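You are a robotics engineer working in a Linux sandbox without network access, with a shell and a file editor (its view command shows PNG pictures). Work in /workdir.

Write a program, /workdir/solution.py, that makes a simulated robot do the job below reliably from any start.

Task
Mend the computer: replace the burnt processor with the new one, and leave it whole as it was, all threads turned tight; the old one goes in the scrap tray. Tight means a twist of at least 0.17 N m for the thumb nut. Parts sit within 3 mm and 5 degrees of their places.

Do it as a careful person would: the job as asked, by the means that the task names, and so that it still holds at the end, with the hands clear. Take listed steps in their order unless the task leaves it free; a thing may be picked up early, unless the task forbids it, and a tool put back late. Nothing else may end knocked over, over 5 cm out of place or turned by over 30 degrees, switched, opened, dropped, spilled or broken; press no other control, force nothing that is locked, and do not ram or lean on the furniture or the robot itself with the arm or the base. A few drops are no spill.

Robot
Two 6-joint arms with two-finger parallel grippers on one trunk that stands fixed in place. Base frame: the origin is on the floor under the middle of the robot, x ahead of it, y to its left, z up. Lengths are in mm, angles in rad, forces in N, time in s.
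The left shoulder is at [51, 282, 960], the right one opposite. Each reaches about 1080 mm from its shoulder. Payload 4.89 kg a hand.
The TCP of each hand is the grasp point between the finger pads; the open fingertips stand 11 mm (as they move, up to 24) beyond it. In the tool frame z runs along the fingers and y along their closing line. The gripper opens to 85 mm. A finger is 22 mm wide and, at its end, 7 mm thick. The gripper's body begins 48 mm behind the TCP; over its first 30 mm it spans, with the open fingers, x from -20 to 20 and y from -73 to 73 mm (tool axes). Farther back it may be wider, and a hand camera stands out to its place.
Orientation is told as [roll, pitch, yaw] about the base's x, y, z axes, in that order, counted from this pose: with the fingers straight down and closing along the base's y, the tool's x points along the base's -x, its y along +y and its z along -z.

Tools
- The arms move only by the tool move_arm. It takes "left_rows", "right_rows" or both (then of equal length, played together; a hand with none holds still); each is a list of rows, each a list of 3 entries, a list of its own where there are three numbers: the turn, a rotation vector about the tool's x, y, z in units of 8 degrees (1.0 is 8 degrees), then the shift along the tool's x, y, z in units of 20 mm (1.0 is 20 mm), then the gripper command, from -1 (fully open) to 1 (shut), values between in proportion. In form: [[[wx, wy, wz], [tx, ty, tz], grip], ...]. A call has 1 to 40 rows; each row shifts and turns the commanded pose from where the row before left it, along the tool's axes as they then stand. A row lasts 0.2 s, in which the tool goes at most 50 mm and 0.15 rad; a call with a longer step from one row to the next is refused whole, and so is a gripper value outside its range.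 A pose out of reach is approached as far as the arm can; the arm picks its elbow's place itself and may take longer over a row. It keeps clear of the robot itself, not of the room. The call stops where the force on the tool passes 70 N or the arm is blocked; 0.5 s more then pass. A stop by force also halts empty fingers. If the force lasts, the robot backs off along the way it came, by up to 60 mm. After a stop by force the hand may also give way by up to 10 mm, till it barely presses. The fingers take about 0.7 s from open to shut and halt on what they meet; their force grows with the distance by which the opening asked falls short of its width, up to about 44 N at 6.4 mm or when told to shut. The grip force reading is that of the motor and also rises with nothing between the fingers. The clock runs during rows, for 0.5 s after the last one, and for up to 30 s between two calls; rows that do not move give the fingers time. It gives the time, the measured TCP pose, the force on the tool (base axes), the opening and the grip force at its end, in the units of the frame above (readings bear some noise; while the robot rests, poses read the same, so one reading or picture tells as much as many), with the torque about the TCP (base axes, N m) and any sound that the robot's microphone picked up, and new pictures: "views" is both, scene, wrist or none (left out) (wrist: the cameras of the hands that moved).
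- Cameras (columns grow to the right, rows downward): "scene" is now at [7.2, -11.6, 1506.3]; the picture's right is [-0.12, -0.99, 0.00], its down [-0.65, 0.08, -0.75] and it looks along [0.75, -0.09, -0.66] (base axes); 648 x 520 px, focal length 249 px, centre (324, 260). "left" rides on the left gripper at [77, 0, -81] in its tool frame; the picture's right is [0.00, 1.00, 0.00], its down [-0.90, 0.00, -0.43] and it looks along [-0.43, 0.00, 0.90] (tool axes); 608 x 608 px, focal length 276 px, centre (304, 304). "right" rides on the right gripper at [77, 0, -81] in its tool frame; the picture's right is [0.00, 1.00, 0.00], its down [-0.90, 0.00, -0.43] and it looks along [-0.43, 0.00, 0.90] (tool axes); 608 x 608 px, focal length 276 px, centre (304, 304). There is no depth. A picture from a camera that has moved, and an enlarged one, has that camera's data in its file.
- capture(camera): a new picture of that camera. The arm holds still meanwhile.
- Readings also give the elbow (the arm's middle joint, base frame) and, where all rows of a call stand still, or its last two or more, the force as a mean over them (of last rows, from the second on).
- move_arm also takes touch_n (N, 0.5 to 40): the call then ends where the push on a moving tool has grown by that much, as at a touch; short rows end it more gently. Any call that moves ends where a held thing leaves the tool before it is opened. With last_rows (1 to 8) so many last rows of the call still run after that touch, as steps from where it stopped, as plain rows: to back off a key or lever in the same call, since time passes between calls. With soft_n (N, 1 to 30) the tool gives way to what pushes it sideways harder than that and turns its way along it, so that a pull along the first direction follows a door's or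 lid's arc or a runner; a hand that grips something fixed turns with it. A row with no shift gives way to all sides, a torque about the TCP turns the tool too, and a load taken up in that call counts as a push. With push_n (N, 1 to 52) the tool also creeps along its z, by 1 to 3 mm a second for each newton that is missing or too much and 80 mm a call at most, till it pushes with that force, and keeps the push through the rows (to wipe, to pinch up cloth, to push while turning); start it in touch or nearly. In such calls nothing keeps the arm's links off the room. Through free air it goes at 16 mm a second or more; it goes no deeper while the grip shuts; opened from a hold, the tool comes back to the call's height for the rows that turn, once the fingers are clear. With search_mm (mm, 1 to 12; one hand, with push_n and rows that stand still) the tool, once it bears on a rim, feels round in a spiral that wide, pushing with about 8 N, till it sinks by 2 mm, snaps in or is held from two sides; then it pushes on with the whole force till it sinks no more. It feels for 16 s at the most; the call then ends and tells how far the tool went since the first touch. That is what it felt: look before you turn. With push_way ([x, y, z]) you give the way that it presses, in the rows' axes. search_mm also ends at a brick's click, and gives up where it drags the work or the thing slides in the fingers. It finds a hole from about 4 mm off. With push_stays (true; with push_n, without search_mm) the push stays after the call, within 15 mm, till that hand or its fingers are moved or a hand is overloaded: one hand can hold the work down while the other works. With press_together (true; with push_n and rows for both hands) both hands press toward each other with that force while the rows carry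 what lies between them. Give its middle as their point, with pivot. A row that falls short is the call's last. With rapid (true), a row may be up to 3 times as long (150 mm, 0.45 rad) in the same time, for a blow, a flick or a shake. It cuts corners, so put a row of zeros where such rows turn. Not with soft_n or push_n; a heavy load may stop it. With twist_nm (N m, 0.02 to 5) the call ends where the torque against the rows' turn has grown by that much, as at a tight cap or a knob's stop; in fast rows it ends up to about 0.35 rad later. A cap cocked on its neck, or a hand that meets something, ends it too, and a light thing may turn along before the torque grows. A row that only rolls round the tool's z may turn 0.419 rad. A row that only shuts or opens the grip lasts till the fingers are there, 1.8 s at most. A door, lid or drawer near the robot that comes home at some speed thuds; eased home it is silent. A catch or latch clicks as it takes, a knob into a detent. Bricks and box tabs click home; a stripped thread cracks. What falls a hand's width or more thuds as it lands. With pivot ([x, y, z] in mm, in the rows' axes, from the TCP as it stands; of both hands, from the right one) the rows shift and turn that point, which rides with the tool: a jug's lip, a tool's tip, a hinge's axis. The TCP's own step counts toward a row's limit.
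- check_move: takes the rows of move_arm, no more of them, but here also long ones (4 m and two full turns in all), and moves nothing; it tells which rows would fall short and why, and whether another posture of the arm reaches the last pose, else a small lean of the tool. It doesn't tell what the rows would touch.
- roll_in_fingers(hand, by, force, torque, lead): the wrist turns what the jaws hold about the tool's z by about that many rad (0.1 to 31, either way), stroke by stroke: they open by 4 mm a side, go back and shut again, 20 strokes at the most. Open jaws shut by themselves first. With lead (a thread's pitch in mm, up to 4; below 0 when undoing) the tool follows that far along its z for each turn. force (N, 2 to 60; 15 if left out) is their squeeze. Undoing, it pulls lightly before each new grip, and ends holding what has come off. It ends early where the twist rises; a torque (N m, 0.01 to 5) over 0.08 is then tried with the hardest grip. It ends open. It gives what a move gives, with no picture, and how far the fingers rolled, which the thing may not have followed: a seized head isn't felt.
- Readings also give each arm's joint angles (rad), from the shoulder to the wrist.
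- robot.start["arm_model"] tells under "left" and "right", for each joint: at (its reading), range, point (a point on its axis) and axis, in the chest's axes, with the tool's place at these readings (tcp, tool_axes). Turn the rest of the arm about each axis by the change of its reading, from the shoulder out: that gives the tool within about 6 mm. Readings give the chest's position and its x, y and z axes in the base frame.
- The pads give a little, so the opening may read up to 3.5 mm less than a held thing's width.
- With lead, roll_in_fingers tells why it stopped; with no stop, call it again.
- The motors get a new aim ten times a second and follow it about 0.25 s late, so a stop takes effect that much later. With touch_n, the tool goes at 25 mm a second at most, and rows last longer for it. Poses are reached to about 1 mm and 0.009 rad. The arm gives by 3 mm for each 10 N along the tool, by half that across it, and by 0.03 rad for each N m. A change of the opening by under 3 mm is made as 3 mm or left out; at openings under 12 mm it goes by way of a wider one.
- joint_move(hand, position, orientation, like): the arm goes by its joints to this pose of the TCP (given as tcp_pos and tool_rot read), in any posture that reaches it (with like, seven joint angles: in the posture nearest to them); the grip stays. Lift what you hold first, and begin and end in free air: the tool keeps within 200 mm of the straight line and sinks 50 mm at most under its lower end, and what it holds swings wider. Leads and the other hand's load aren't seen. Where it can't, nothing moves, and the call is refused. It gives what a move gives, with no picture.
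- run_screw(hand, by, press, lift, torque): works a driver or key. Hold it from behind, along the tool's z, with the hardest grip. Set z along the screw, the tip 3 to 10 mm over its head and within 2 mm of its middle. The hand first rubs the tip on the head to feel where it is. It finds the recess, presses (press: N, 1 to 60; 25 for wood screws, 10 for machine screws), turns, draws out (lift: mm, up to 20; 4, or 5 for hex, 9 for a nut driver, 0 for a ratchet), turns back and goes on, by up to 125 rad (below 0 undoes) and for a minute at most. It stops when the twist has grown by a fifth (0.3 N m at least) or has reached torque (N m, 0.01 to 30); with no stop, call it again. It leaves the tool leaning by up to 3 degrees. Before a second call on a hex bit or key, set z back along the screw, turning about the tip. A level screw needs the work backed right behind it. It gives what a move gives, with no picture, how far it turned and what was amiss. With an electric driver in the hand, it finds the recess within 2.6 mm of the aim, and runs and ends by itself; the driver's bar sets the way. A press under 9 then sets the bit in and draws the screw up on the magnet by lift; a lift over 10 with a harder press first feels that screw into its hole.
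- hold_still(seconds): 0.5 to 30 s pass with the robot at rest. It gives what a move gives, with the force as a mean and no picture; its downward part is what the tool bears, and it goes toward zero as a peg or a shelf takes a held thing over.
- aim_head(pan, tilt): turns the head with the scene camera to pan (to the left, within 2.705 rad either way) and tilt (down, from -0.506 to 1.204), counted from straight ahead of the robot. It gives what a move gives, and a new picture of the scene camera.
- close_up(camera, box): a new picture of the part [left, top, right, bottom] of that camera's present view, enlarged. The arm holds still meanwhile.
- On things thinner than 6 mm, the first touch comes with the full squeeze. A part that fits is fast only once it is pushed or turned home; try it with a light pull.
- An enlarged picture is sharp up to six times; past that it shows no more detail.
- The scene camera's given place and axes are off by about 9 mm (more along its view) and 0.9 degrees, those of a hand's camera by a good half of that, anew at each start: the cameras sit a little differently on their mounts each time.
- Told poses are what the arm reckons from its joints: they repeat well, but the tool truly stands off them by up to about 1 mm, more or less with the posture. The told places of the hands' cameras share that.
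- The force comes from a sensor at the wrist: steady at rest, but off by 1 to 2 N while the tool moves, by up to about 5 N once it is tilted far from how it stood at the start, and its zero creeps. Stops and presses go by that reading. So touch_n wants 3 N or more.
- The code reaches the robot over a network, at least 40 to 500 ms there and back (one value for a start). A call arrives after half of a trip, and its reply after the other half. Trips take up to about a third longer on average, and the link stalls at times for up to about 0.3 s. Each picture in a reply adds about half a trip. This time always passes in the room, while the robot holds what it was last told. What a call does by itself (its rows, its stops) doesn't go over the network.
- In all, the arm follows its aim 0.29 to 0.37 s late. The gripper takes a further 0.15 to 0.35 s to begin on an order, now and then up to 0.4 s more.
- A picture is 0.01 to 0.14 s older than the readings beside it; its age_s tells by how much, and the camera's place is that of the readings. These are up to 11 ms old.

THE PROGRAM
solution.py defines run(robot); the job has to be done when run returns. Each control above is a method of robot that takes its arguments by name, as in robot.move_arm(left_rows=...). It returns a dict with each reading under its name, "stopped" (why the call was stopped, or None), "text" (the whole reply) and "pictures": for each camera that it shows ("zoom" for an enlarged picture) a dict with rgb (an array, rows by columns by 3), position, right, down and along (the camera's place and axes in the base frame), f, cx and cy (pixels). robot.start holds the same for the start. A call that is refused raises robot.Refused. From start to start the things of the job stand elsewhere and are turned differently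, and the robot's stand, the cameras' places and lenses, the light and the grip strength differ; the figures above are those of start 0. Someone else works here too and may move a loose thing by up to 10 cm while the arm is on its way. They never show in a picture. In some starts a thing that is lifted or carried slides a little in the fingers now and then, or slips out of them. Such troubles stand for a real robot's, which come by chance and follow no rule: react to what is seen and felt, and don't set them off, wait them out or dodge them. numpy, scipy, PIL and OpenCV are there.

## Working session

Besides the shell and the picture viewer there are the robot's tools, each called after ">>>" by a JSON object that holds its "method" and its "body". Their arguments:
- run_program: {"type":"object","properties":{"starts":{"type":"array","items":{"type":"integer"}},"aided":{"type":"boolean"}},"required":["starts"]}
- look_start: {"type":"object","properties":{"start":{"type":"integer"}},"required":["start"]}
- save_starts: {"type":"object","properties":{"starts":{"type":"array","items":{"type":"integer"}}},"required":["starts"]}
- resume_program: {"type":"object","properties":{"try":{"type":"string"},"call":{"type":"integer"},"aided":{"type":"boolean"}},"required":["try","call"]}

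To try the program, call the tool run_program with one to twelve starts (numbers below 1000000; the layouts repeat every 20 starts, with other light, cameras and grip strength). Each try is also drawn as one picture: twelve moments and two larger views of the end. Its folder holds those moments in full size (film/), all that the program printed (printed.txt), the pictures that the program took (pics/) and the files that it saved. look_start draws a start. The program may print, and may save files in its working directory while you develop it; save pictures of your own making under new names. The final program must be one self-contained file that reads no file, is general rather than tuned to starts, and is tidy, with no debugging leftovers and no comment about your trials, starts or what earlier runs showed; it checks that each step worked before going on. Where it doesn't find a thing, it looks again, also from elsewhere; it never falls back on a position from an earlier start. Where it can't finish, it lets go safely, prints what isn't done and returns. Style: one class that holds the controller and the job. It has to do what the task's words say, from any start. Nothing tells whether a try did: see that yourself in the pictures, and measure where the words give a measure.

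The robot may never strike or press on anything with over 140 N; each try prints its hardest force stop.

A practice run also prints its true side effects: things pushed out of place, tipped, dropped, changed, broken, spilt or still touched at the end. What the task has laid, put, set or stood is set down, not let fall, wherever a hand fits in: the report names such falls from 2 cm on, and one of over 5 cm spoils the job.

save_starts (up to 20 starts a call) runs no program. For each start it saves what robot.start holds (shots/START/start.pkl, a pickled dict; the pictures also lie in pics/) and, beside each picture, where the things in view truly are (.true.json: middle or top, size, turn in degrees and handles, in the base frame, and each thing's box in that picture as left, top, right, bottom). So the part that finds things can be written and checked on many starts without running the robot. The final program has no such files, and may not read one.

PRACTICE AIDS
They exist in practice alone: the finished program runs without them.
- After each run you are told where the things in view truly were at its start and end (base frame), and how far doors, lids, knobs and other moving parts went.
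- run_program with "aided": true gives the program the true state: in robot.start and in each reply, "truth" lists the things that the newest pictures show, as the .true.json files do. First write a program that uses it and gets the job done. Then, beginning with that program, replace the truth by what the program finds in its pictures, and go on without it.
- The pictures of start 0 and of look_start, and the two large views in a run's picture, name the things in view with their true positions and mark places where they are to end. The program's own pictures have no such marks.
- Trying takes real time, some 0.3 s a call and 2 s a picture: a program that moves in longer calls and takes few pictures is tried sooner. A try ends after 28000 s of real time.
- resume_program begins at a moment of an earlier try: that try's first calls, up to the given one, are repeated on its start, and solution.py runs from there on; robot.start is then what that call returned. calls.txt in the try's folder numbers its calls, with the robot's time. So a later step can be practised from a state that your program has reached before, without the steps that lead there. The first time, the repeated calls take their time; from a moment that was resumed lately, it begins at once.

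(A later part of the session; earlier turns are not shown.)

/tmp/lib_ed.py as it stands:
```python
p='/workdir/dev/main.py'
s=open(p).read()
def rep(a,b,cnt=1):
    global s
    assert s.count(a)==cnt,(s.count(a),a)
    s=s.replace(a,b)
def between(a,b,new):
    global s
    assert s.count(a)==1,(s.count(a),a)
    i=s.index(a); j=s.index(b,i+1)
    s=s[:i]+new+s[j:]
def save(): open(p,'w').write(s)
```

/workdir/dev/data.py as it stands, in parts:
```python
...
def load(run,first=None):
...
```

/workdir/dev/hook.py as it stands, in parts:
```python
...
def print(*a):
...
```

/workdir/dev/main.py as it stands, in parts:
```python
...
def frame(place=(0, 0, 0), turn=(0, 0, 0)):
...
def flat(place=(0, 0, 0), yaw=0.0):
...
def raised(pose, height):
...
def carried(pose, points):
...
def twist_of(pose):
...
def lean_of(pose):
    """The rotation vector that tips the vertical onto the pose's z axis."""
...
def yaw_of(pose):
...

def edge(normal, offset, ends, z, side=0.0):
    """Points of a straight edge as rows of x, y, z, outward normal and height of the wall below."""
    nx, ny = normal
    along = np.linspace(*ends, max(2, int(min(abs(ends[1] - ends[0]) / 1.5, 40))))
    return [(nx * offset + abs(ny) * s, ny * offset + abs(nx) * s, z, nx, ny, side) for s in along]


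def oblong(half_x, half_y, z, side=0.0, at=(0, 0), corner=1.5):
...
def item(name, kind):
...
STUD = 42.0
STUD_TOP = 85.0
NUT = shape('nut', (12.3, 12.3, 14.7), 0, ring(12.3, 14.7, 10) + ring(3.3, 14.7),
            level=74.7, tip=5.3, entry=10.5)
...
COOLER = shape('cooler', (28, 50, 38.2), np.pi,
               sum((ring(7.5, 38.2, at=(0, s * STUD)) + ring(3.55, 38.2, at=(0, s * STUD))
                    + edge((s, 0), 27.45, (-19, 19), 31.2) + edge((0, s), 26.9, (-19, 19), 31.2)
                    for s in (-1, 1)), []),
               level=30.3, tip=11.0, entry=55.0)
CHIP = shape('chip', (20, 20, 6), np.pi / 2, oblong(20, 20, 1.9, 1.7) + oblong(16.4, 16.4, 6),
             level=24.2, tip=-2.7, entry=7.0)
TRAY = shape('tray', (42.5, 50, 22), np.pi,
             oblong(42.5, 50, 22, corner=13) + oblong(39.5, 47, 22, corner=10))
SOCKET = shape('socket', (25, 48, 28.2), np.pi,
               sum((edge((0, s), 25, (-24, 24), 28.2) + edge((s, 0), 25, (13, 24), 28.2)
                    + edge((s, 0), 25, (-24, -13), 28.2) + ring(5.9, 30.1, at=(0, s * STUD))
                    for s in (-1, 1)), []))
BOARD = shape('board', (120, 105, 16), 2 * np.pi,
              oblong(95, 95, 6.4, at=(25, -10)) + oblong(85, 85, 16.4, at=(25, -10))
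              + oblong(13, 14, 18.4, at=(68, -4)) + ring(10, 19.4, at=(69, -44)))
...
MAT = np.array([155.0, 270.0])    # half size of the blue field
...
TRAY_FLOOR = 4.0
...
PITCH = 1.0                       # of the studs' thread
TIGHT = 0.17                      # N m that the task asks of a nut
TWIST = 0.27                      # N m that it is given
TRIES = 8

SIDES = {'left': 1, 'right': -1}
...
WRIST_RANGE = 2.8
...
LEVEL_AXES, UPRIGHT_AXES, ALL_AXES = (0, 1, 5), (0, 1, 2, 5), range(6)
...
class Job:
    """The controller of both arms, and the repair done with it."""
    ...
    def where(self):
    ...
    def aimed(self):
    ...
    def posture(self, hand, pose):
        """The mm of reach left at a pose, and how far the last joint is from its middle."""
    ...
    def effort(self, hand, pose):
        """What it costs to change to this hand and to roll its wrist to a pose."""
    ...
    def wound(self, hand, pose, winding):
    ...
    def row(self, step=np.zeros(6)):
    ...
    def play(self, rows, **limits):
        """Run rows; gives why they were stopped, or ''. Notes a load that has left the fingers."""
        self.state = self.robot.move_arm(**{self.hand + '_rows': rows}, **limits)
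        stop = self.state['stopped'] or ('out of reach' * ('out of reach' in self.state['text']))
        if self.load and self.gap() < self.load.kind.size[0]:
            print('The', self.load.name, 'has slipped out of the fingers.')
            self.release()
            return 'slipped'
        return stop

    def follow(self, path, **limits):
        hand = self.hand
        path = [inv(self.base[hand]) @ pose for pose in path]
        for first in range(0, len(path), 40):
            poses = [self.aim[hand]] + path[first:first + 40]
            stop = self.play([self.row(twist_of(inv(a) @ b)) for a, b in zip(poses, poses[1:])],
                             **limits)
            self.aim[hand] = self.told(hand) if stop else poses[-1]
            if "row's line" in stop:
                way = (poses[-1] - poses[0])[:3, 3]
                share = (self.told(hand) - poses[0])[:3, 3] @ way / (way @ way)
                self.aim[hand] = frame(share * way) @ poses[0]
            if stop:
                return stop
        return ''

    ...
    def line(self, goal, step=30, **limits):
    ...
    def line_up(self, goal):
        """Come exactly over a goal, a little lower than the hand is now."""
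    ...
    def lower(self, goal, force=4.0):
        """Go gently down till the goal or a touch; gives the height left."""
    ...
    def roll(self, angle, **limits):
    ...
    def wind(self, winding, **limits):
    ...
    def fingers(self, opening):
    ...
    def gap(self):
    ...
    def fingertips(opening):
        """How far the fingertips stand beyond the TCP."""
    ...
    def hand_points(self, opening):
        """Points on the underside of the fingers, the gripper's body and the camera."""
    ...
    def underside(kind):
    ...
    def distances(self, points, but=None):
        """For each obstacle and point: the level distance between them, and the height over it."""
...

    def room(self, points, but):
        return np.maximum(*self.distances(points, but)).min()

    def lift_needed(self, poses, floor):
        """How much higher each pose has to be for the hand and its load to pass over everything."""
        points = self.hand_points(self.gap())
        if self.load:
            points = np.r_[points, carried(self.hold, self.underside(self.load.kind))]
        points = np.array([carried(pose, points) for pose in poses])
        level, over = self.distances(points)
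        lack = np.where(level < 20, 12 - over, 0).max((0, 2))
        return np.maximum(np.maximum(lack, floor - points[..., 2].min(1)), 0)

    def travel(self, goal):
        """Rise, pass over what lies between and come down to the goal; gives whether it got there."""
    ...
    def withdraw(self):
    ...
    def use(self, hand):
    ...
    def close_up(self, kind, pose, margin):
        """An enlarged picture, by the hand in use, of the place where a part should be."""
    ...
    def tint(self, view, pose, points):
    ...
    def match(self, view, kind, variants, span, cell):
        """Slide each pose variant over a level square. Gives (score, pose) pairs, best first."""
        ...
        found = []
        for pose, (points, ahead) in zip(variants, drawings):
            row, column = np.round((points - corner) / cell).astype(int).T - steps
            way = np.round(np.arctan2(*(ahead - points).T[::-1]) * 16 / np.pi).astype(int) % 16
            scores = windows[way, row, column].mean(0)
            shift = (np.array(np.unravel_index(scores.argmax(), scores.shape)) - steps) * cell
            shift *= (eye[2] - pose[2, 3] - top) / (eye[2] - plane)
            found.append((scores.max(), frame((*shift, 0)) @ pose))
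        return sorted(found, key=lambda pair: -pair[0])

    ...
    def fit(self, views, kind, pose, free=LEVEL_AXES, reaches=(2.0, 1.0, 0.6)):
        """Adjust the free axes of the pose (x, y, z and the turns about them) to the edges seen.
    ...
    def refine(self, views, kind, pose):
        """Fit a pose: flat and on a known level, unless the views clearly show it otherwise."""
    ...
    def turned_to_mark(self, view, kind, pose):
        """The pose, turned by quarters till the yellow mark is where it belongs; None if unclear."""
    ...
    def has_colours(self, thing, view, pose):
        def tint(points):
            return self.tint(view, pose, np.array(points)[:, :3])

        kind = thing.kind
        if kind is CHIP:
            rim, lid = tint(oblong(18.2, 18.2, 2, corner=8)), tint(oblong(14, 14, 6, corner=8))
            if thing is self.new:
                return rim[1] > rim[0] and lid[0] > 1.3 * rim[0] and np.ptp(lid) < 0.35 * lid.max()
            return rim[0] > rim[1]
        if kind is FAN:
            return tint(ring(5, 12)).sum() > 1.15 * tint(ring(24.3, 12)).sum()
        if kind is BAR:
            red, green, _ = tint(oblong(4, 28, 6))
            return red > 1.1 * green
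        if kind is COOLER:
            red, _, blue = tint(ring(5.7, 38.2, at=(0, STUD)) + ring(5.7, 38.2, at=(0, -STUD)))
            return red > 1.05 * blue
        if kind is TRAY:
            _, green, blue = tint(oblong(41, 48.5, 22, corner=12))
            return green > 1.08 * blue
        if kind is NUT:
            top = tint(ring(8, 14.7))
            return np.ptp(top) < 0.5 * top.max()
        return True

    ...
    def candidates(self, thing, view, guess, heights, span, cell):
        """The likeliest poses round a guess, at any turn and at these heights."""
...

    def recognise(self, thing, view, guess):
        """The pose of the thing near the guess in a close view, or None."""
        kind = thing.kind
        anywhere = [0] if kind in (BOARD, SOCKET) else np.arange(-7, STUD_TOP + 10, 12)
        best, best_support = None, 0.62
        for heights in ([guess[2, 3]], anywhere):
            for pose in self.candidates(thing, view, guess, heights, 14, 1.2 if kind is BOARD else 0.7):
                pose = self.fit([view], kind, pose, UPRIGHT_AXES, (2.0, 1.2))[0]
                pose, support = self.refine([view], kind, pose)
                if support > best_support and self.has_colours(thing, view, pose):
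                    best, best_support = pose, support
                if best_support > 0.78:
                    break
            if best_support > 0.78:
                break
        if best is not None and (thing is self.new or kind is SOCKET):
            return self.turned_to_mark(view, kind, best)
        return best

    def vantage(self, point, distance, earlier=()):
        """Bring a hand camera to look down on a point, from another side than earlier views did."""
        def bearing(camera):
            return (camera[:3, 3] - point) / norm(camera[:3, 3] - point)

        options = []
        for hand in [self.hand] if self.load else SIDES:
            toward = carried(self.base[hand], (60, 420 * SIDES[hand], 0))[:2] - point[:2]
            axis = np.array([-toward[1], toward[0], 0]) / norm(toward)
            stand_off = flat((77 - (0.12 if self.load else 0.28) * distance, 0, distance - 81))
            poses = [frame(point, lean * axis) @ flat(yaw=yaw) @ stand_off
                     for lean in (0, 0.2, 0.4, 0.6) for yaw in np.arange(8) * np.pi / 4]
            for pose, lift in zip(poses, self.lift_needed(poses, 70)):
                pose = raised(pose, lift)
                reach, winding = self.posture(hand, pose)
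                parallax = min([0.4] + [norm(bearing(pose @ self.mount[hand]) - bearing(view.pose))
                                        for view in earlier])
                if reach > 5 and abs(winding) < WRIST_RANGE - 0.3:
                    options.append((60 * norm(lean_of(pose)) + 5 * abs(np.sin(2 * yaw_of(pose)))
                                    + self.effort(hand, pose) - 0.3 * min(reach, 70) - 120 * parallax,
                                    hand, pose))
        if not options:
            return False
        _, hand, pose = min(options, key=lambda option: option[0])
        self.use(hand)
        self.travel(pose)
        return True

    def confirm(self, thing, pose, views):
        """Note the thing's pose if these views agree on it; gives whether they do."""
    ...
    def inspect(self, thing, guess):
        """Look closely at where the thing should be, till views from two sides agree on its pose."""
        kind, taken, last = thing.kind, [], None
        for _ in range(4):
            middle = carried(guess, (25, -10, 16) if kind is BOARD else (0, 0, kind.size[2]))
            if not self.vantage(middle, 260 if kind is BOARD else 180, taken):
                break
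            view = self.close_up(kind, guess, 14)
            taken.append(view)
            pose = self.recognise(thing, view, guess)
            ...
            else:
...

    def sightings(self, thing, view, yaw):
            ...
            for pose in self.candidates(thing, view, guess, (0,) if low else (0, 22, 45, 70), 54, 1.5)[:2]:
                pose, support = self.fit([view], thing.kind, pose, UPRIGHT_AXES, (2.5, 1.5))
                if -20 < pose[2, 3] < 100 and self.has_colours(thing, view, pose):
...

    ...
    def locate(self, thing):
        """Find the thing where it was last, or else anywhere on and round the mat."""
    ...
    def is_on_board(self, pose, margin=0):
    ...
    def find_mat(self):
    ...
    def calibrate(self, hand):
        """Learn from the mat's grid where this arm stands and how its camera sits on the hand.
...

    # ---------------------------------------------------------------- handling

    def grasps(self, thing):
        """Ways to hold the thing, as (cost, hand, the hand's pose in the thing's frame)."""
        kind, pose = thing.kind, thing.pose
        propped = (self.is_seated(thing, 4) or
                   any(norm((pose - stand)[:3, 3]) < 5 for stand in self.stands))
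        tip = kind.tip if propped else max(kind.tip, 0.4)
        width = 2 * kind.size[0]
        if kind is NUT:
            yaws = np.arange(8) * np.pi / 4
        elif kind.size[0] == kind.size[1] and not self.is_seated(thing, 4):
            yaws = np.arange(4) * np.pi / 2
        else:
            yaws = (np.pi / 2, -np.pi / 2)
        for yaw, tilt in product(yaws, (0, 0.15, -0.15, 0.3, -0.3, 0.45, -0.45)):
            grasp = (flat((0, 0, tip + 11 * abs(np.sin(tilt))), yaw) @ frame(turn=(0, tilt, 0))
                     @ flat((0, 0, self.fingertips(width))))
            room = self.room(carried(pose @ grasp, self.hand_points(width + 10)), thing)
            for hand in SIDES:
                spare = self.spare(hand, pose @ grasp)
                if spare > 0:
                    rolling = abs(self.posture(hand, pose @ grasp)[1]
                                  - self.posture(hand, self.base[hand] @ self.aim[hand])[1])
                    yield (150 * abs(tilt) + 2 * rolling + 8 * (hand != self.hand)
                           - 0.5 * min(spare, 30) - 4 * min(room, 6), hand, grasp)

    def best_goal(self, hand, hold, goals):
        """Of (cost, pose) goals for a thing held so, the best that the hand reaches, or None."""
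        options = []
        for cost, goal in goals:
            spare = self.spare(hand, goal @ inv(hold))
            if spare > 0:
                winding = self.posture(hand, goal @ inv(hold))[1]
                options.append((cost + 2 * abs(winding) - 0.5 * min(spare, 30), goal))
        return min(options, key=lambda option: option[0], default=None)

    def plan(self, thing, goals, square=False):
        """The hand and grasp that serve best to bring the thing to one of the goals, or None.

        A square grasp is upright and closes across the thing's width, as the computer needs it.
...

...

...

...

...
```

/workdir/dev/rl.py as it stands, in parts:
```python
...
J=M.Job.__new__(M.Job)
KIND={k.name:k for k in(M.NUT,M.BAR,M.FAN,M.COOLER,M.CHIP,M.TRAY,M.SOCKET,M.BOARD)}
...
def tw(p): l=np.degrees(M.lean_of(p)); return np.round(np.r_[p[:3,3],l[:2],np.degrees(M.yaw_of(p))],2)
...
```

View /tmp/m.png

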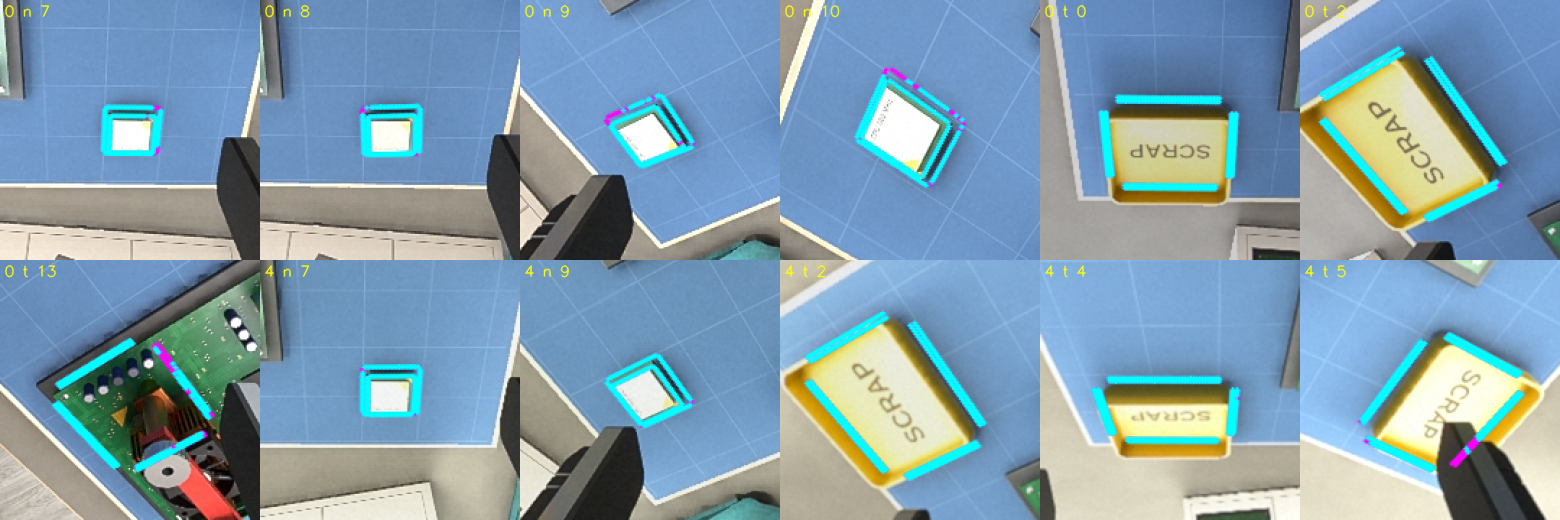

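```bash
cd /workdir && ls shots | tr '\n' ' '; ls shots/0 shots/0/pics; python3 - <<'EOF'
import json,glob,numpy as np
from PIL import Image
for d in sorted(glob.glob('/workdir/shots/*'),key=lambda d:int(d.split('/')[-1])):
    f=glob.glob(d+'/**/*scene.true.json',recursive=True)[0]
    T=json.load(open(f)); T=T if isinstance(T,list) else T.get('things',T)
    im=np.array(Image.open(f.replace('.true.json','.png')).convert('RGB'))
    for t in T:
        if 'tray' in t['name']:
            b=[v for k,v in t.items() if 'box' in k][0]; l,tp,r,bt=map(int,b)
            print(d.split('/')[-1],np.median(im[tp+2:bt-2,l+3:r-3].reshape(-1,3),0),end='; ')
EOF
```

```text
0 1 10 11 12 13 14 15 16 17 18 19 2 3 4 5 6 7 8 9 shots/0:
pics
start.pkl

shots/0/pics:
000_left.json
000_left.png
000_left.true.json
000_right.json
000_right.png
000_right.true.json
000_scene.json
000_scene.png
000_scene.true.json
2 [221. 191.  97.]; 5 [243. 204.  92.]; 6 [255.  222.  100.5]; 12 [247.  213.  102.5]; 13 [220.5 210.  120.5]; 15 [255. 252. 173.]; 18 [204.  172.   78.5]; 19 [255. 251. 142.]; 
```

```bash
cd /workdir && cat > /tmp/ed3.py <<'EOF'
exec(open('/tmp/lib_ed.py').read())
rep('''        if self.load and self.gap() < self.load.kind.size[0]:''','''        if self.load and 'left the tool' in stop:
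            self.state = self.robot.move_arm(**{self.hand + '_rows': [self.row()]})
        if self.load and self.gap() < self.load.kind.size[0]:''')
between('    def room(self','    def lift_needed','''    def crowding(self, pose, thing):
        """How many obstacles the hand, open for the thing, would touch or nearly touch at a pose."""
        points = carried(pose, self.hand_points(2 * thing.kind.size[0] + SPREAD))
        return np.clip(1 - np.maximum(*self.distances(points, thing)).min(1) / 6, 0, 1).sum()

''')
rep('''TRIES = 8
''','''SPREAD = 11.0                     # by how much the fingers open wider than a part
TRIES = 8
''')
rep('''            _, green, blue = tint(oblong(41, 48.5, 22, corner=12))
            return green > 1.08 * blue''','''            red, green, blue = tint(oblong(41, 48.5, 22, corner=12))
            return min(red, green) > 1.08 * blue and red > 0.85 * green''')
between('    def recognise(self','    def vantage(self','''    def recognise(self, thing, view, guess):
        """The pose of the thing near the guess in a close view, or None."""
        kind = thing.kind
        anywhere = [0] if kind in (BOARD, SOCKET, TRAY) else np.arange(-7, STUD_TOP + 10, 12)
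        searches = (([guess[2, 3]], 14, 1.2 if kind is BOARD else 0.7), (anywhere, 32, 1.2))
        best, best_support = None, 0.62
        for pose in (pose for search in searches for pose in self.candidates(thing, view, guess, *search)):
            pose = self.fit([view], kind, pose, UPRIGHT_AXES, (2.0, 1.2))[0]
            pose, support = self.refine([view], kind, pose)
            if support > best_support and self.has_colours(thing, view, pose):
                best, best_support = pose, support
            if best_support > 0.78:
                break
        if best is not None and thing is self.new:
            return self.turned_to_mark(view, kind, best)
        return best

''')
rep("            view = self.close_up(kind, guess, 14)\n","            view = self.close_up(kind, guess, 10 if last else 26)\n")
rep('''                pose, support = self.fit([view], thing.kind, pose, UPRIGHT_AXES, (2.5, 1.5))''','''                pose, support = self.fit([view], thing.kind, pose, LEVEL_AXES if low else UPRIGHT_AXES,
                                         (2.5, 1.5))''')
i=s.index('    # ---------------------------------------------------------------- handling')
s=s[:i]+'''    # ---------------------------------------------------------------- handling

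    def place_of(self, thing):
        """Where a part belongs. The fan goes by the cooler, which has some play on the studs."""
        cooler, fan = self.stack[:2]
        if thing is fan and self.is_seated(cooler):
            return cooler.pose @ inv(cooler.home) @ fan.home
        return self.seat @ thing.home

    def is_seated(self, thing, tolerance=1.5):
        """Whether a part was last seen in its place in the computer; tolerance is for its height."""
        pose = inv(self.seat @ thing.home) @ thing.pose
        return (norm(pose[:2, 3]) < 2.4 and (thing.kind is NUT or abs(yaw_of(pose)) < 0.065)
                and abs(carried(pose, self.underside(thing.kind))[:, 2]).max() < tolerance)

    def is_on_stud(self, thing):
        return thing.kind is NUT and self.is_seated(thing, NUT.entry - 2)

    def grasps(self, thing):
        """Ways to hold the thing, as (cost, hand, the hand's pose in the thing's frame)."""
        kind, seated = thing.kind, self.is_seated(thing, 8)
        yaws = np.arange(4) * np.pi / 2
        if kind is NUT:
            yaws = np.arange(8) * np.pi / 4
        elif seated or kind.size[0] != kind.size[1]:
            yaws = yaws[1::2]
        for yaw, tilt in product(yaws, [0] if seated else np.arange(-3, 4) * 0.15):
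            grasp = (flat((0, 0, kind.tip + 11 * abs(np.sin(tilt))), yaw) @ frame(turn=(0, tilt, 0))
                     @ flat((0, 0, self.fingertips(2 * kind.size[0]))))
            pose = thing.pose @ grasp
            for hand in SIDES:
                spare = self.spare(hand, pose)
                misses = sum(used == hand and np.allclose(tried, grasp) for used, tried in thing.missed)
                if spare > 0:
                    yield (150 * abs(tilt) + 50 * self.crowding(pose, thing) + self.effort(hand, pose)
                           - 0.5 * min(spare, 30) + 10 * misses, hand, grasp)

    def best_goal(self, thing, hand, hold, goals):
        """Of (cost, pose) goals for a thing held so, the best that the hand reaches, or None."""
        options = []
        for cost, goal in goals:
            pose = goal @ inv(hold)
            spare = self.spare(hand, pose)
            if spare > 0:
                options.append((cost + 2 * abs(self.posture(hand, pose)[1]) - 0.5 * min(spare, 30), goal))
        options = [(cost + 50 * self.crowding(goal @ inv(hold), thing), goal)
                   for cost, goal in sorted(options, key=first)[:10]]
        return min(options, key=first, default=None)

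    def plan(self, thing, goals, square=False):
        """The hand and grasp that serve best to bring the thing to one of the goals, or None.

        A square grasp is upright and closes across the line of the studs, as the computer needs it.
        """
        options = []
        for cost, hand, grasp in sorted(self.grasps(thing), key=first):
            across = thing.kind is NUT or abs((thing.home @ grasp)[0, 1]) > 0.9
            if len(options) < 12 and (not square or across and grasp[2, 2] > 0.999):
                goal = self.best_goal(thing, hand, inv(grasp), goals)
                if goal is not None:
                    options.append((cost + goal[0], hand, grasp))
        return min(options, key=first)[1:] if options else None

    def free_places(self, thing):
        """Goals on the mat with room round them, near the computer and in reach of both arms."""
        kind, yaw = thing.kind, yaw_of(self.seat)
        margin = SimpleNamespace(size=kind.size + 14)
        poses = [flat((x, y, 0), yaw) for x in range(-130, 131, 15) for y in range(-245, 246, 15)]
        points = np.array([carried(pose, self.underside(margin)) for pose in poses])
        middles = points.mean(1)
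        level, over = self.distances(points, thing)
        rooms = np.minimum((level - 0.35 * np.maximum(-over, kind.size[2])).min((0, 2)),
                           (MAT - abs(points[..., :2])).min((1, 2)) + 22)
        costs = (0.12 * norm(middles - self.seat[:3, 3], axis=1) + 0.004 * kind.size[2] * middles[:, 0]
                 - 3 * np.minimum(rooms, 12))
        turns = (0, np.pi) + (np.pi / 2, -np.pi / 2) * int(kind.size[0] == kind.size[1])
        goals = []
        for side in (-1, 1):
            for k in [k for k in np.argsort(costs) if rooms[k] > 0 and middles[k, 1] * side > 0][:16:2]:
                shared = min(self.spare(hand, raised(poses[k], 30)) for hand in SIDES) > 10
                goals += [(costs[k] - 5 * shared + 20 * abs(turn), poses[k] @ flat(yaw=turn))
                          for turn in turns]
        return goals

    def tray_places(self):
        """Goals in the tray; the farther off it stands, the more the hand has to lean."""
        return [(100 * abs(lean) + 10 * abs(np.cos(yaw)),
                 self.tray.pose @ flat((0, 0, TRAY_FLOOR + 20 * abs(np.sin(lean))), yaw)
                 @ frame(turn=(lean, 0, 0)))
                for yaw in np.arange(4) * np.pi / 2 for lean in np.linspace(-0.6, 0.6, 13)]

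    def seat_places(self, thing):
        yaws = np.arange(8) * np.pi / 4 if thing.kind is NUT else [0]
        return [(0, self.place_of(thing) @ flat(yaw=yaw)) for yaw in yaws]

    def grip(self, thing, hand, grasp, winding=None):
        """Close the fingers on the thing after a last look at it; gives whether they have it."""
        kind = thing.kind
        width = 2 * kind.size[0]

        def grasping():
            pose = thing.pose @ grasp
            return pose if winding is None else self.wound(hand, pose, winding)

        self.use(hand)
        self.opening[hand] = width + SPREAD
        if (self.travel(raised(grasping(), kind.size[2] - kind.tip + 14))
                and self.confirm(thing, thing.pose, thing.views + [self.close_up(kind, thing.pose, 6)])):
            self.line_up(grasping())
            if self.lower(grasping()) < 2.5:
                self.fingers(0)
                if abs(self.gap() - width) < 2:
                    self.load, self.hold = thing, inv(self.where()) @ thing.pose
                    self.hold[1, 3] = 0
                    return True
                self.fingers(width + SPREAD)
        thing.missed.append((hand, grasp))
        return False

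    def release(self):
        thing, self.load = self.load, None
        thing.pose = self.where() @ self.hold
        self.fingers(2 * thing.kind.size[0] + SPREAD)

    def pick(self, thing, hand, grasp):
        """Take the thing up, off its thread or out of its guides; gives whether it is held."""
        threaded = self.is_on_stud(thing)
        if not self.grip(thing, hand, grasp, -WRIST_RANGE if threaded else None):
            return False
        stuck = threaded and not self.unscrew()
        if not stuck:
            guided = self.is_on_board(thing.pose)
            height = max(thing.kind.level + thing.kind.entry - thing.pose[2, 3], 0) * guided + 6
            stuck = self.line(raised(self.aimed(), height), 4, touch_n=18)
        if stuck and self.load:
            self.release()
        return self.load is not None

    def check_hold(self):
        """See how the load sits in the fingers now, as it may have slid or tipped in them."""
        kind, hand = self.load.kind, self.where()
        before = hand @ self.hold
        view = self.close_up(kind, before, 10)
        pad = flat((0, 0, 6 - self.fingertips(self.gap())))
        slid = [hand @ pad @ frame((0, 0, drop), (0, pitch, 0)) @ inv(pad) @ self.hold
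                for drop in np.arange(-12, 3, 2.0) for pitch in np.arange(-0.6, 0.61, 0.06)]
        starts = [before] + [pose for _, pose in self.match(view, kind, slid, 12, 0.6)[:3]]
        pose, support = self.fit([view], kind, before)
        for free, least in ((UPRIGHT_AXES, 0), (ALL_AXES, 0.08)):
            for start in starts if least else [pose]:
                other, rival = self.fit([view], kind, start, free)
                change = abs(carried(inv(pose) @ other, self.underside(kind))[:, 2]).max()
                if rival >= support + least and change > 1.3:
                    pose, support = other, rival
        if support > 0.5:
            self.hold = inv(hand) @ pose

    def hover(self, goal, height):
        """Bring the load over a goal and see how it is held; gives whether it got there."""
        for _ in range(4):
            before = self.hold
            arrived = self.travel(raised(goal, height) @ inv(before))
            if self.load is None:
                break
            if arrived:
                self.check_hold()
                if abs(twist_of(inv(before) @ self.hold) * (1, 1, 1, 40, 40, 40)).max() < 2:
                    return True
        return False

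    def touch_down(self, goal):
        """Lower the load till it bears; gives how far over the goal that is."""
        pose, force = goal @ inv(self.hold), 7.0 if self.load.kind is COOLER else 4.5
        self.line_up(pose)
        return self.lower(raised(pose, -4), force) - 4 if self.load else np.inf

    def put_aside(self):
        """Set the load down on a free place of the mat; gives False if it was lost on the way."""
        thing = self.load
        goals = self.free_places(thing)
        for slack in (4.5, 4.5, 12, 25):
            choice = self.best_goal(thing, self.hand, self.hold, goals)
            if choice is None:
                break
            goal = choice[1]
            down = self.hover(goal, 17) and self.touch_down(goal) < slack - min(thing.kind.tip, 0)
            if self.load is None:
                return False
            if down:
                self.release()
                return True
            goals = [option for option in goals if norm((option[1] - goal)[:2, 3]) > 30]
            goals = goals or self.free_places(thing)
        raise RuntimeError('there is no free place for the %s' % thing.name)

    def insert(self):
        """Lower the load into its place in the computer; gives whether it got there."""
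        thing = self.load
        kind = thing.kind
        depth = 7.5 if kind is NUT else 3.0 if kind is CHIP else 1.8
        narrow = kind in (NUT, CHIP)
        for count, shift in enumerate(((0, 0), (0, 0), (0, 0), (1, 0), (0, 1), (-1, 0), (0, -1))):
            if count == 2:
                self.follow_board()
            goal = self.place_of(thing)
            if kind is NUT:
                goal = self.wound(self.hand, goal @ inv(self.hold), WRIST_RANGE) @ self.hold
            if self.load is None or not self.hover(goal, kind.entry + 10):
                break
            if norm(lean_of(self.hold)) > (0.08 if narrow else 0.3) or narrow and abs(self.hold[0, 3]) > 1.5:
                break
            left = self.touch_down(flat((*shift, 0)) @ goal)
            if self.load is None:
                break
            if -2.5 < left < depth:
                return True
            self.line(raised(self.aimed(), kind.entry + 10 - left), 4, touch_n=18)
        return False

    # ---------------------------------------------------------------- threads

    def comes_free(self):
        """Pull lightly at the nut in the fingers; gives whether it follows."""
        start = self.aimed()
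        stop = self.line(raised(start, 5), 1.3, touch_n=6)
        if stop:
            self.line(start)
        return not stop

    def regrip(self, winding, rise):
        """Let go of the nut, wind the wrist back and take hold of it again."""
        nut, depth = self.load, self.hold[2, 3]
        self.release()
        self.line(raised(self.aimed(), rise))
        self.wind(winding)
        self.load, self.hold = nut, flat((0, 0, depth))
        self.fingers(0)

    def unscrew(self):
        """Turn the nut in the fingers off its stud, stroke by stroke; gives whether it came off."""
        for _ in range(12):
            self.wind(WRIST_RANGE)
            if self.load and (self.where() @ self.hold)[2, 3] > NUT.level + 3.5 and self.comes_free():
                return True
            if self.load:
                self.regrip(-WRIST_RANGE, PITCH * WRIST_RANGE / np.pi)
            if self.load is None:
                break
        return False

    def run_down(self):
        """Turn the nut in the fingers down its stud till it bears, and let go of it."""
        engaged = False
        for _ in range(12):
            if not engaged:
                self.line(raised(self.aimed(), -1.2))
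            if self.load is None or self.wind(-WRIST_RANGE, twist_nm=0.1):
                break
            if not engaged and self.comes_free():
                self.wind(WRIST_RANGE)
                self.lower(raised(self.aimed(), -8))
            elif self.load:
                self.regrip(WRIST_RANGE, -PITCH * WRIST_RANGE / np.pi * engaged)
                engaged = True
        if self.load:
            self.release()

    def twist_tight(self):
        """Turn the nut in the fingers on in small steps; gives the highest twist that it bore."""
        def torque():
            return self.state[self.hand + '_wrist_torque'][2]

        self.release()
        self.state = self.robot.hold_still(seconds=0.5)
        zero, twist, highest = torque(), 0.0, 0.0
        self.fingers(0)
        for _ in range(45):
            self.roll(-0.06)
            twist, before = torque() - zero, twist
            highest = max(highest, (twist + before) / 2)
            if highest >= TWIST:
                break
        self.fingers(2 * NUT.size[0] + SPREAD)
        return highest

    # ---------------------------------------------------------------- the job

    def survey(self):
        for self.hand in SIDES:
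            self.withdraw()
        self.base = dict.fromkeys(SIDES, inv(self.find_mat()))
        self.overviews = [view for pair in zip(self.calibrate('right'), self.calibrate('left'))
                          for view in pair]
        self.locate(self.board)
        self.seat = self.board.pose
        for part, y in zip(self.parts, (0, 0, 0, 0, 0, STUD, -STUD)):
            part.home = flat((0, y, part.kind.level))
            if part is not self.new:
                part.pose = self.seat @ part.home
        self.locate(self.new)
        self.stands.append(self.new.pose)
        self.locate(self.tray)

    def follow_board(self):
        """Look whether the mainboard still lies where it did, and take the seat along if not."""
        before = self.board.pose
        self.locate(self.board)
        motion = self.board.pose @ inv(before)
        if norm((motion @ self.seat - self.seat)[:2, 3]) > 1.0 or abs(yaw_of(motion)) > 0.015:
            for part in self.parts:
                if self.is_seated(part, 60):
                    part.pose = motion @ part.pose
            self.seat = motion @ self.seat
        else:
            self.board.pose = before

    def check_on(self, part):
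        """Locate a part; if it is not in its place in the computer as expected, the board too."""
        expected = self.is_seated(part, 60)
        self.locate(part)
        if expected and not self.is_seated(part):
            self.follow_board()
            self.locate(part)

    def shift_aside(self, part):
        plan = self.plan(part, self.free_places(part))
        if plan is None:
            raise RuntimeError('the %s is out of reach' % part.name)
        return self.pick(part, *plan) and self.put_aside()

    def take_off(self, part):
        for _ in range(TRIES):
            self.check_on(part)
            if not self.is_on_board(part.pose, part.kind.size[1]) or self.shift_aside(part):
                return
        raise RuntimeError('the %s could not be taken off' % part.name)

    def scrap(self):
        chip = self.burnt
        for _ in range(TRIES):
            self.locate(self.tray)
            self.check_on(chip)
            place = carried(inv(self.tray.pose), chip.pose[:3, 3])
            if (abs(place[:2]) < TRAY.size[:2] - 15).all() and place[2] < TRAY_FLOOR + 6:
                return
            plan = self.plan(chip, self.tray_places())
            if plan is None:
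                self.shift_aside(chip)
            elif self.pick(chip, *plan):
                self.into_tray()
        raise RuntimeError('the burnt processor could not be put in the tray')

    def into_tray(self):
        chip, tray = self.load, self.tray
        for attempt in range(3):
            if attempt and self.load:
                self.locate(tray)
            choice = self.load and self.best_goal(chip, self.hand, self.hold, self.tray_places())
            if (choice and self.hover(choice[1], TRAY.size[2] + 12)
                    and self.confirm(tray, tray.pose, tray.views + [self.close_up(TRAY, tray.pose, 6)])
                    and self.touch_down(choice[1]) < 10 and self.load):
                self.release()
        if self.load:
            self.put_aside()

    def read_socket(self):
        """Take the exact seat from the empty socket, and the processor's turn from its yellow mark."""
        socket = item('socket', SOCKET)
        for _ in range(3):
            for view in socket.views if self.inspect(socket, self.seat) else ():
                marked = self.turned_to_mark(view, SOCKET, socket.pose)
                if marked is not None:
                    self.seat = socket.pose
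                    self.new.home = raised(inv(self.seat) @ marked, CHIP.level)
                    return
            self.follow_board()
        raise RuntimeError('the socket and its yellow mark could not be made out')

    def fit_in(self, part):
        resumed = False
        for _ in range(TRIES + 1):
            self.check_on(part)
            if self.is_seated(part):
                return
            plan = self.plan(part, self.seat_places(part), square=True)
            if plan and self.is_on_stud(part) and not resumed:
                resumed = self.grip(part, *plan, WRIST_RANGE)
                if resumed:
                    self.run_down()
            elif plan is None or norm(lean_of(part.pose)) > 0.1:
                self.shift_aside(part)
            elif self.pick(part, *plan):
                if not self.insert():
                    if self.load:
                        self.put_aside()
                elif part.kind is NUT:
                    self.run_down()
                else:
                    self.release()
        raise RuntimeError('the %s could not be put in its place' % part.name)

    def tighten(self, nut):
        bears = True
        for _ in range(TRIES):
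            self.fit_in(nut)
            plan = self.plan(nut, self.seat_places(nut), square=True)
            if plan and self.grip(nut, *plan, 2.2 if bears else WRIST_RANGE):
                if not bears:
                    self.run_down()
                elif self.twist_tight() > 1.25 * TIGHT:
                    return
                bears = not bears
        raise RuntimeError('the %s could not be turned tight' % nut.name)

    def clear(self):
        """Set down what is still held, and take the hand away."""
        try:
            if self.load:
                self.put_aside()
        except (RuntimeError, self.robot.Refused):
            if self.load:
                self.lower(raised(self.aimed(), -(self.where() @ self.hold)[2, 3] - 12))
            if self.load:
                self.release()
        self.withdraw()

    def run(self):
        steps = ([('find the computer, the new processor and the tray', self.survey, ())]
                 + [('take off the ' + part.name, self.take_off, (part,)) for part in self.stack[::-1]]
                 + [('scrap the burnt processor', self.scrap, ()),
                    ('read the mark of the socket', self.read_socket, ()),
                    ('fit the new processor', self.fit_in, (self.new,))]
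                 + [('put back the ' + part.name, self.fit_in, (part,)) for part in self.stack]
                 + [('tighten the ' + nut.name, self.tighten, (nut,)) for nut in self.nuts]
                 + [('see that the burnt processor is still in the tray', self.scrap, ())])
        try:
            while steps:
                _, action, arguments = steps[0]
                action(*arguments)
                print('Done:', steps.pop(0)[0])
        except (RuntimeError, self.robot.Refused) as trouble:
            print('Stopped, as %s.' % trouble)
            print('Not done:', '; '.join(step[0] for step in steps))
        self.clear()


def run(robot):
    Job(robot).run()
'''
rep('''def edge(normal''','''def first(option):
    return option[0]


def edge(normal''')
s=s.replace('key=lambda option: option[0]','key=first').replace('key=lambda pair: -pair[0]','key=first, reverse=True')
rep("        for first in range(0, len(path), 40):\n            poses = [self.aim[hand]] + path[first:first + 40]","        for done in range(0, len(path), 40):\n            poses = [self.aim[hand]] + path[done:done + 40]")
save()
EOF
python3 /tmp/ed3.py; cat > dev/b4.py <<'EOF'
exec(open('/workdir/dev/data.py').read())
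RUNS=('011_start0','011_start1','011_start4','011_start5')
for run in RUNS:
    R={r['n']:r for r in load(run)}
    log=open(f'runs/{run}/log.txt').read()
    hold=None
    for m in re.finditer(r'< grip True hold \[(\S+) (\S+) (\S+) y(\S+) l(\S+),(\S+)\]|< close_up v(\d+) \n *< check_hold',log):
        if m[7] is None:
            x,y,z,yaw,a,b=map(float,m.groups()[:6]); hold=M.frame((x,y,z),np.radians((a,b,0)))@M.flat(yaw=np.radians(yaw)); continue
        r=R[int(m[7])]; v=view(r); k=KIND[r['kind']]; W=np.array(r['where']); before=W@hold
        p0,s0=J.fit([v],k,before); p1,s1=J.fit([v],k,p0,M.UPRIGHT_AXES); p2,s2=J.fit([v],k,p0,M.ALL_AXES)
        J.load=NS(kind=k); J.hold=hold; J.where=lambda:W; J.close_up=lambda *a:v; J.gap=lambda:2*k.size[0]
        J.check_hold()
        f=lambda p:tw(inv(W)@p)[:5].round(1)
        print(run[-1],r['n'],k.name,'was',f(before),'lvl',f(p0)[:2],'%.2f'%s0,'up',f(p1)[:3],'%.2f'%s1,'all',f(p2),'%.2f'%s2,'->',tw(J.hold)[:5].round(1))
EOF
python3 dev/b4.py | sed 's/  */ /g'
```

```text
0 99 nut was [ -0.1 0. -29.2 -0. 0.1] lvl [-0.3 -0. ] 0.83 up [ 0.2 -0. -29.8] 0.86 all [ 0.2 -0.1 -29.8 -0.1 0. ] 0.86 -> [ -0.3 -0. -29.2 -0. 0.1]
0 157 nut was [ -0. 0. -28.4 -0. 0.1] lvl [-0.9 0. ] 0.86 up [ -0. -0. -29.6] 0.86 all [ 0. -0. -29.6 -0.1 0. ] 0.86 -> [ -0.9 0. -28.4 -0. 0.1]
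0 178 bar was [ -0.4 -0. -26.3 0.4 0.2] lvl [-1.1 0.1] 0.81 up [ -1.7 0.2 -25.9] 0.86 all [ -0. 0.1 -28.9 0.4 -2.4] 0.94 -> [ -0. 0.1 -29. 0.4 -2.4]
0 199 fan was [ 0.5 0. -27.9 0.4 0.1] lvl [0.1 0.1] 0.77 up [ 0.8 0. -29.1] 0.89 all [ 0.8 0.1 -29.1 0.6 0.1] 0.89 -> [ 0.1 0.1 -27.9 0.4 0.1]
0 219 cooler was [ 0. 0. -31.2 0.2 -0. ] lvl [-0.6 0.3] 0.65 up [ 0.6 -0. -32.1] 0.77 all [ 0.8 -0.2 -32.3 -0.1 -0.2] 0.76 -> [ 0.8 -0.2 -32.3 -0.1 -0.2]
0 240 chip was [ 0. -0. -21.4 -0. 0. ] lvl [0.7 0. ] 0.78 up [ 0.8 0. -21.5] 0.77 all [ 1.8 -0. -22.6 0.4 -1.6] 0.81 -> [ 1.4 -0. -22.5 0.4 -2.9]
0 273 chip was [ -1.8 0. -26.7 0. 17. ] lvl [-1.6 1.7] 0.58 up [ 0.5 1.6 -29.7] 0.63 all [ 2.2 1.5 -30.6 -2.6 13.6] 0.68 -> [ 0.5 1.6 -29.7 0. 17. ]
0 277 chip was [ -1.8 0. -26.7 0. 17. ] lvl [-1.6 1.7] 0.53 up [ 0.4 1.6 -29.7] 0.64 all [ 2.2 1.5 -30.6 -2.4 13.7] 0.66 -> [ 0.4 1.6 -29.7 0. 17. ]
1 97 nut was [ 0.9 0. -29.6 0.2 -0.3] lvl [1.9 0.1] 0.80 up [ 0.3 0. -27.4] 0.94 all [ 0.1 0. -27.3 0.1 0.1] 0.94 -> [ 0.3 0. -27.4 0.2 -0.3]
1 155 nut was [ -0.3 0. -28.8 -0.1 0.1] lvl [ 0.7 -0. ] 0.93 up [ 0.3 -0.1 -28.4] 0.93 all [ 0.4 -0. -28.4 0.1 -0. ] 0.93 -> [ 0.7 -0. -28.8 -0.1 0.1]
1 188 bar was [ -0.1 0. -26.5 0.2 0.1] lvl [0.3 0. ] 0.82 up [ 0.2 0. -26.4] 0.82 all [ 0.6 0.2 -28. 1.8 -2. ] 0.90 -> [ 0.3 0.2 -27.6 1.4 -1.7]
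1 209 fan was [ 0.2 0. -28. 0.1 0.4] lvl [0.4 0.1] 0.94 up [ 0.1 0.1 -27.5] 0.93 all [ 0.1 0.1 -27.5 0.3 0.4] 0.92 -> [ 0.4 0.1 -28. 0.1 0.4]
1 230 cooler was [ -0.1 0. -30.4 -0. -0.1] lvl [0.4 0.3] 0.68 up [ -0.5 0. -28.8] 0.94 all [ 0.4 1.1 -29.7 1.6 -0.6] 0.91 -> [ -0.5 0. -28.8 -0. -0.1]
1 253 chip was [ -0.1 0. -21.9 -0.1 0.1] lvl [-0.1 -0. ] 0.83 up [ -0.3 0. -21.6] 0.87 all [ 0.6 -0. -22.6 -0.8 -1.7] 0.91 -> [ 0.6 -0. -22.6 -0.8 -1.7]
4 100 nut was [ 0.1 0. -29. 0.1 -0.1] lvl [ 0.8 -0. ] 0.95 up [ 0.8 -0. -28.9] 0.94 all [ 0.8 -0.1 -28.9 -0.1 -0.3] 0.94 -> [ 0.8 -0. -29. 0.1 -0.1]
4 157 nut was [ 0.4 0. -29.4 0.3 0. ] lvl [0.4 0.2] 0.93 up [ 0.5 0.2 -29.6] 0.93 all [ 0.4 -0. -29.5 -0.5 0.2] 0.93 -> [ 0.4 0.2 -29.4 0.3 0. ]
4 188 bar was [ 0.6 0. -26.4 0.3 0.2] lvl [-0.2 0. ] 0.93 up [ -0.3 0. -26.2] 0.93 all [ 0.4 -0.1 -27.6 -1.3 -1.1] 0.96 -> [ -0.2 0. -26.4 0.3 0.2]
4 209 fan was [ -0.2 -0. -27.7 -0.1 0.4] lvl [-0.2 0. ] 0.93 up [ -0.3 0. -27.7] 0.93 all [ -0.2 0. -27.8 -0.2 0.2] 0.93 -> [ -0.2 0. -27.7 -0.1 0.4]
4 230 cooler was [ -0.3 0. -30.9 0.2 0.2] lvl [-1. 0.2] 0.69 up [ -0.2 0.5 -31.9] 0.84 all [ -1.8 -0.2 -30.5 -0.7 1.4] 0.88 -> [ -1.8 -0.2 -30.5 -0.7 1.4]
4 254 chip was [ 0.4 0. -22.2 0. -0.1] lvl [ 1.3 -0.1] 0.91 up [ 1.7 -0.2 -22.7] 0.84 all [ 1.7 -0.2 -23. 0. -1.6] 0.83 -> [ 1.3 -0.1 -22.2 0. -0.1]
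4 300 chip was [ 0.3 0. -24.2 -0.3 8.4] lvl [1.6 0.2] 0.69 up [ 2.4 0.2 -25.7] 0.72 all [ 2.9 0.2 -26. -1.5 7. ] 0.72 -> [ 1.6 0.2 -24.4 -0.3 8.4]
4 304 chip was [ 0.3 0. -24.2 -0.3 8.4] lvl [1.7 0.1] 0.68 up [ 2.4 0.1 -25.7] 0.73 all [ 2.9 0.2 -25.9 -1.6 7. ] 0.73 -> [ 1.7 0.1 -24.4 -0.3 8.4]
5 109 nut was [ 0.3 0. -29.3 0.1 0.4] lvl [0.5 0.1] 0.95 up [ 0.2 0.1 -29. ] 0.94 all [ 0.5 0.1 -29.2 0.1 -0.2] 0.95 -> [ 0.5 0.1 -29.3 0.1 0.4]
5 163 nut was [ 0.3 0. -29.2 -0.3 0.3] lvl [-0.2 -0.1] 0.95 up [ -0.5 -0.1 -28.8] 0.95 all [ -0.2 -0.1 -29. -0.1 -0.2] 0.95 -> [ -0.2 -0.1 -29.2 -0.3 0.3]
5 196 bar was [ -0.3 -0. -26.2 0. -0.1] lvl [-0.4 -0. ] 0.80 up [ -0. -0.1 -27.6] 0.91 all [ -0.2 -0.2 -27.3 -0.7 0.1] 0.92 -> [ -0. -0.1 -27.6 0. -0.1]
5 217 fan was [ -0.8 0. -27.1 0.1 0.5] lvl [-1.1 -0. ] 0.89 up [ -0.5 -0. -27.9] 0.95 all [ -0.3 -0. -28.2 0.1 0.1] 0.97 -> [ -1.1 -0. -27.1 0.1 0.5]
5 237 cooler was [ -0.1 0. -30.7 -0.1 -0.2] lvl [-1.3 0.1] 0.63 up [ -0.1 0.2 -32. ] 0.89 all [ -1. -0.4 -31.3 -1. 0.4] 0.92 -> [ -0.9 -0.4 -31.3 -1. 0.4]
5 260 chip was [ -0. 0. -21.7 -0.2 -0. ] lvl [0.6 0.1] 0.89 up [ 1. 0.1 -22.2] 0.87 all [ 1.7 0.1 -23. 0.1 -1.6] 0.92 -> [ 0.6 0.1 -21.7 -0.2 -0. ]
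5 291 chip was [ 0.1 -0. -22.2 -0.1 0.1] lvl [-0. -0.1] 0.80 up [ -0.5 -0. -21.5] 0.84 all [ -0.1 -0.1 -21.8 -1.2 -1. ] 0.87 -> [ -0. -0.1 -22.2 -0.1 0.1]
5 315 cooler was [ 0.3 0. -30.7 -0.3 -0.1] lvl [ 0.1 -0.1] 0.84 up [ 0.6 -0.1 -31.2] 0.88 all [ 1.5 -0.7 -31.9 -1. -0.8] 0.79 -> [ 0.1 -0.1 -30.7 -0.3 -0.1]
5 335 cooler was [ -0.6 0. -29.9 0.3 0.1] lvl [-1.4 0.2] 0.81 up [ -0.8 0.2 -30.5] 0.87 all [ -0.9 0.1 -30.4 0.2 0.2] 0.89 -> [ -1.4 0.2 -29.9 0.3 0.1]
5 357 cooler was [ 0.1 -0. -30.2 -0.1 -0.5] lvl [-1.2 0.5] 0.59 up [ 0. 0.7 -31.5] 0.80 all [ 0.1 -0.9 -31.4 -2.6 -0.6] 0.96 -> [ 0.4 -1.1 -31.7 -2.8 -0.9]
5 377 cooler was [ -1. 0. -31.1 0.3 0.1] lvl [-2.3 0.8] 0.55 up [ -1.2 1.1 -32.5] 0.73 all [ -0.6 -1.1 -32.8 -3. -0.4] 0.95 -> [ 0.5 -1.8 -33.6 -3.8 -1.1]
5 383 cooler was [ -1. 0. -31.1 0.3 0.1] lvl [-2.3 0.8] 0.59 up [ -1.2 1. -32.4] 0.74 all [ -0.6 -1. -32.8 -2.8 -0.4] 0.95 -> [ -0.5 -1.1 -32.8 -2.8 -0.4]
5 393 cooler was [ -1. 0. -31.1 0.3 0.1] lvl [-2.2 0.8] 0.50 up [ -0.9 1. -32.7] 0.76 all [ -0.6 -1. -32.8 -2.6 -0.1] 0.95 -> [ -0.6 -1. -32.8 -2.7 -0.2]
5 413 cooler was [ -0.1 -0. -31. 0. 0.3] lvl [-1.2 0.4] 0.51 up [ -0. 0.6 -32.5] 0.83 all [ -0.6 -0.7 -31.9 -2. 0.6] 0.94 -> [ -0.5 -0.8 -32. -2.1 0.6]
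5 422 cooler was [ -0.1 0. -31. 0. 0.3] lvl [-1.3 0.4] 0.58 up [ -0.4 0.4 -32.1] 0.79 all [ -0.6 -0.6 -31.9 -1.8 0.4] 0.92 -> [ 0.5 -1.2 -32.8 -2.4 -0.4]
5 431 cooler was [ -0.1 -0. -31. -0. 0.3] lvl [-1.5 0.4] 0.64 up [ -0.4 0.4 -32. ] 0.82 all [ -0.4 -0.5 -32. -1.5 0.2] 0.92 -> [ -0.4 -0.5 -32. -1.5 0.2]
5 440 cooler was [ -0.1 0. -31. -0. 0.3] lvl [-1.4 0.4] 0.62 up [ -0.3 0.3 -32.1] 0.84 all [ -0.4 -0.5 -32. -1.4 0.3] 0.93 -> [ -0.4 -0.5 -32.1 -1.4 0.3]
5 449 cooler was [ -0.1 0. -31. -0. 0.3] lvl [-1.5 0.4] 0.66 up [ -0.4 0.3 -32. ] 0.87 all [ -0.5 -0.4 -32. -1.2 0.3] 0.92 -> [ -0.5 -0.4 -32. -1.2 0.3]
5 474 fan was [ -0.1 0. -27.7 -0.4 0.3] lvl [-0.5 -0.2] 0.93 up [ -0.4 -0.2 -27.8] 0.95 all [ -0. -0.1 -28.2 -0.4 -0.3] 0.98 -> [ -0.5 -0.2 -27.7 -0.4 0.3]
5 496 bar was [ 0.3 0. -26.2 0.4 -0.2] lvl [0.1 0. ] 0.88 up [ 0.3 -0. -26.9] 0.92 all [ 0.1 0.1 -26.5 1.1 0.2] 0.92 -> [ 0.1 0. -26.2 0.4 -0.2]
5 520 nut was [ 0.2 0. -28.9 -0.3 -0.1] lvl [-0.3 0.1] 0.87 up [ 0.4 0. -29.8] 0.87 all [ 0.4 -0.1 -29.8 -0.8 -0.1] 0.86 -> [ -0.3 0.1 -28.9 -0.3 -0.1]
5 577 nut was [ 0.2 0. -29.2 -0.2 -0.1] lvl [-0.4 0.1] 0.90 up [ 0.2 0. -30. ] 0.90 all [ 0.1 0.2 -29.9 0.6 -0.3] 0.90 -> [ -0.4 0.1 -29.2 -0.2 -0.1]
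5 586 nut was [ 0.2 -0. -29.2 -0.2 -0.1] lvl [-0.2 0.1] 0.90 up [ 0.2 0. -29.7] 0.90 all [ 0.1 0.3 -29.6 0.9 -0.3] 0.93 -> [ -0.2 0.1 -29.2 -0.2 -0.1]
```

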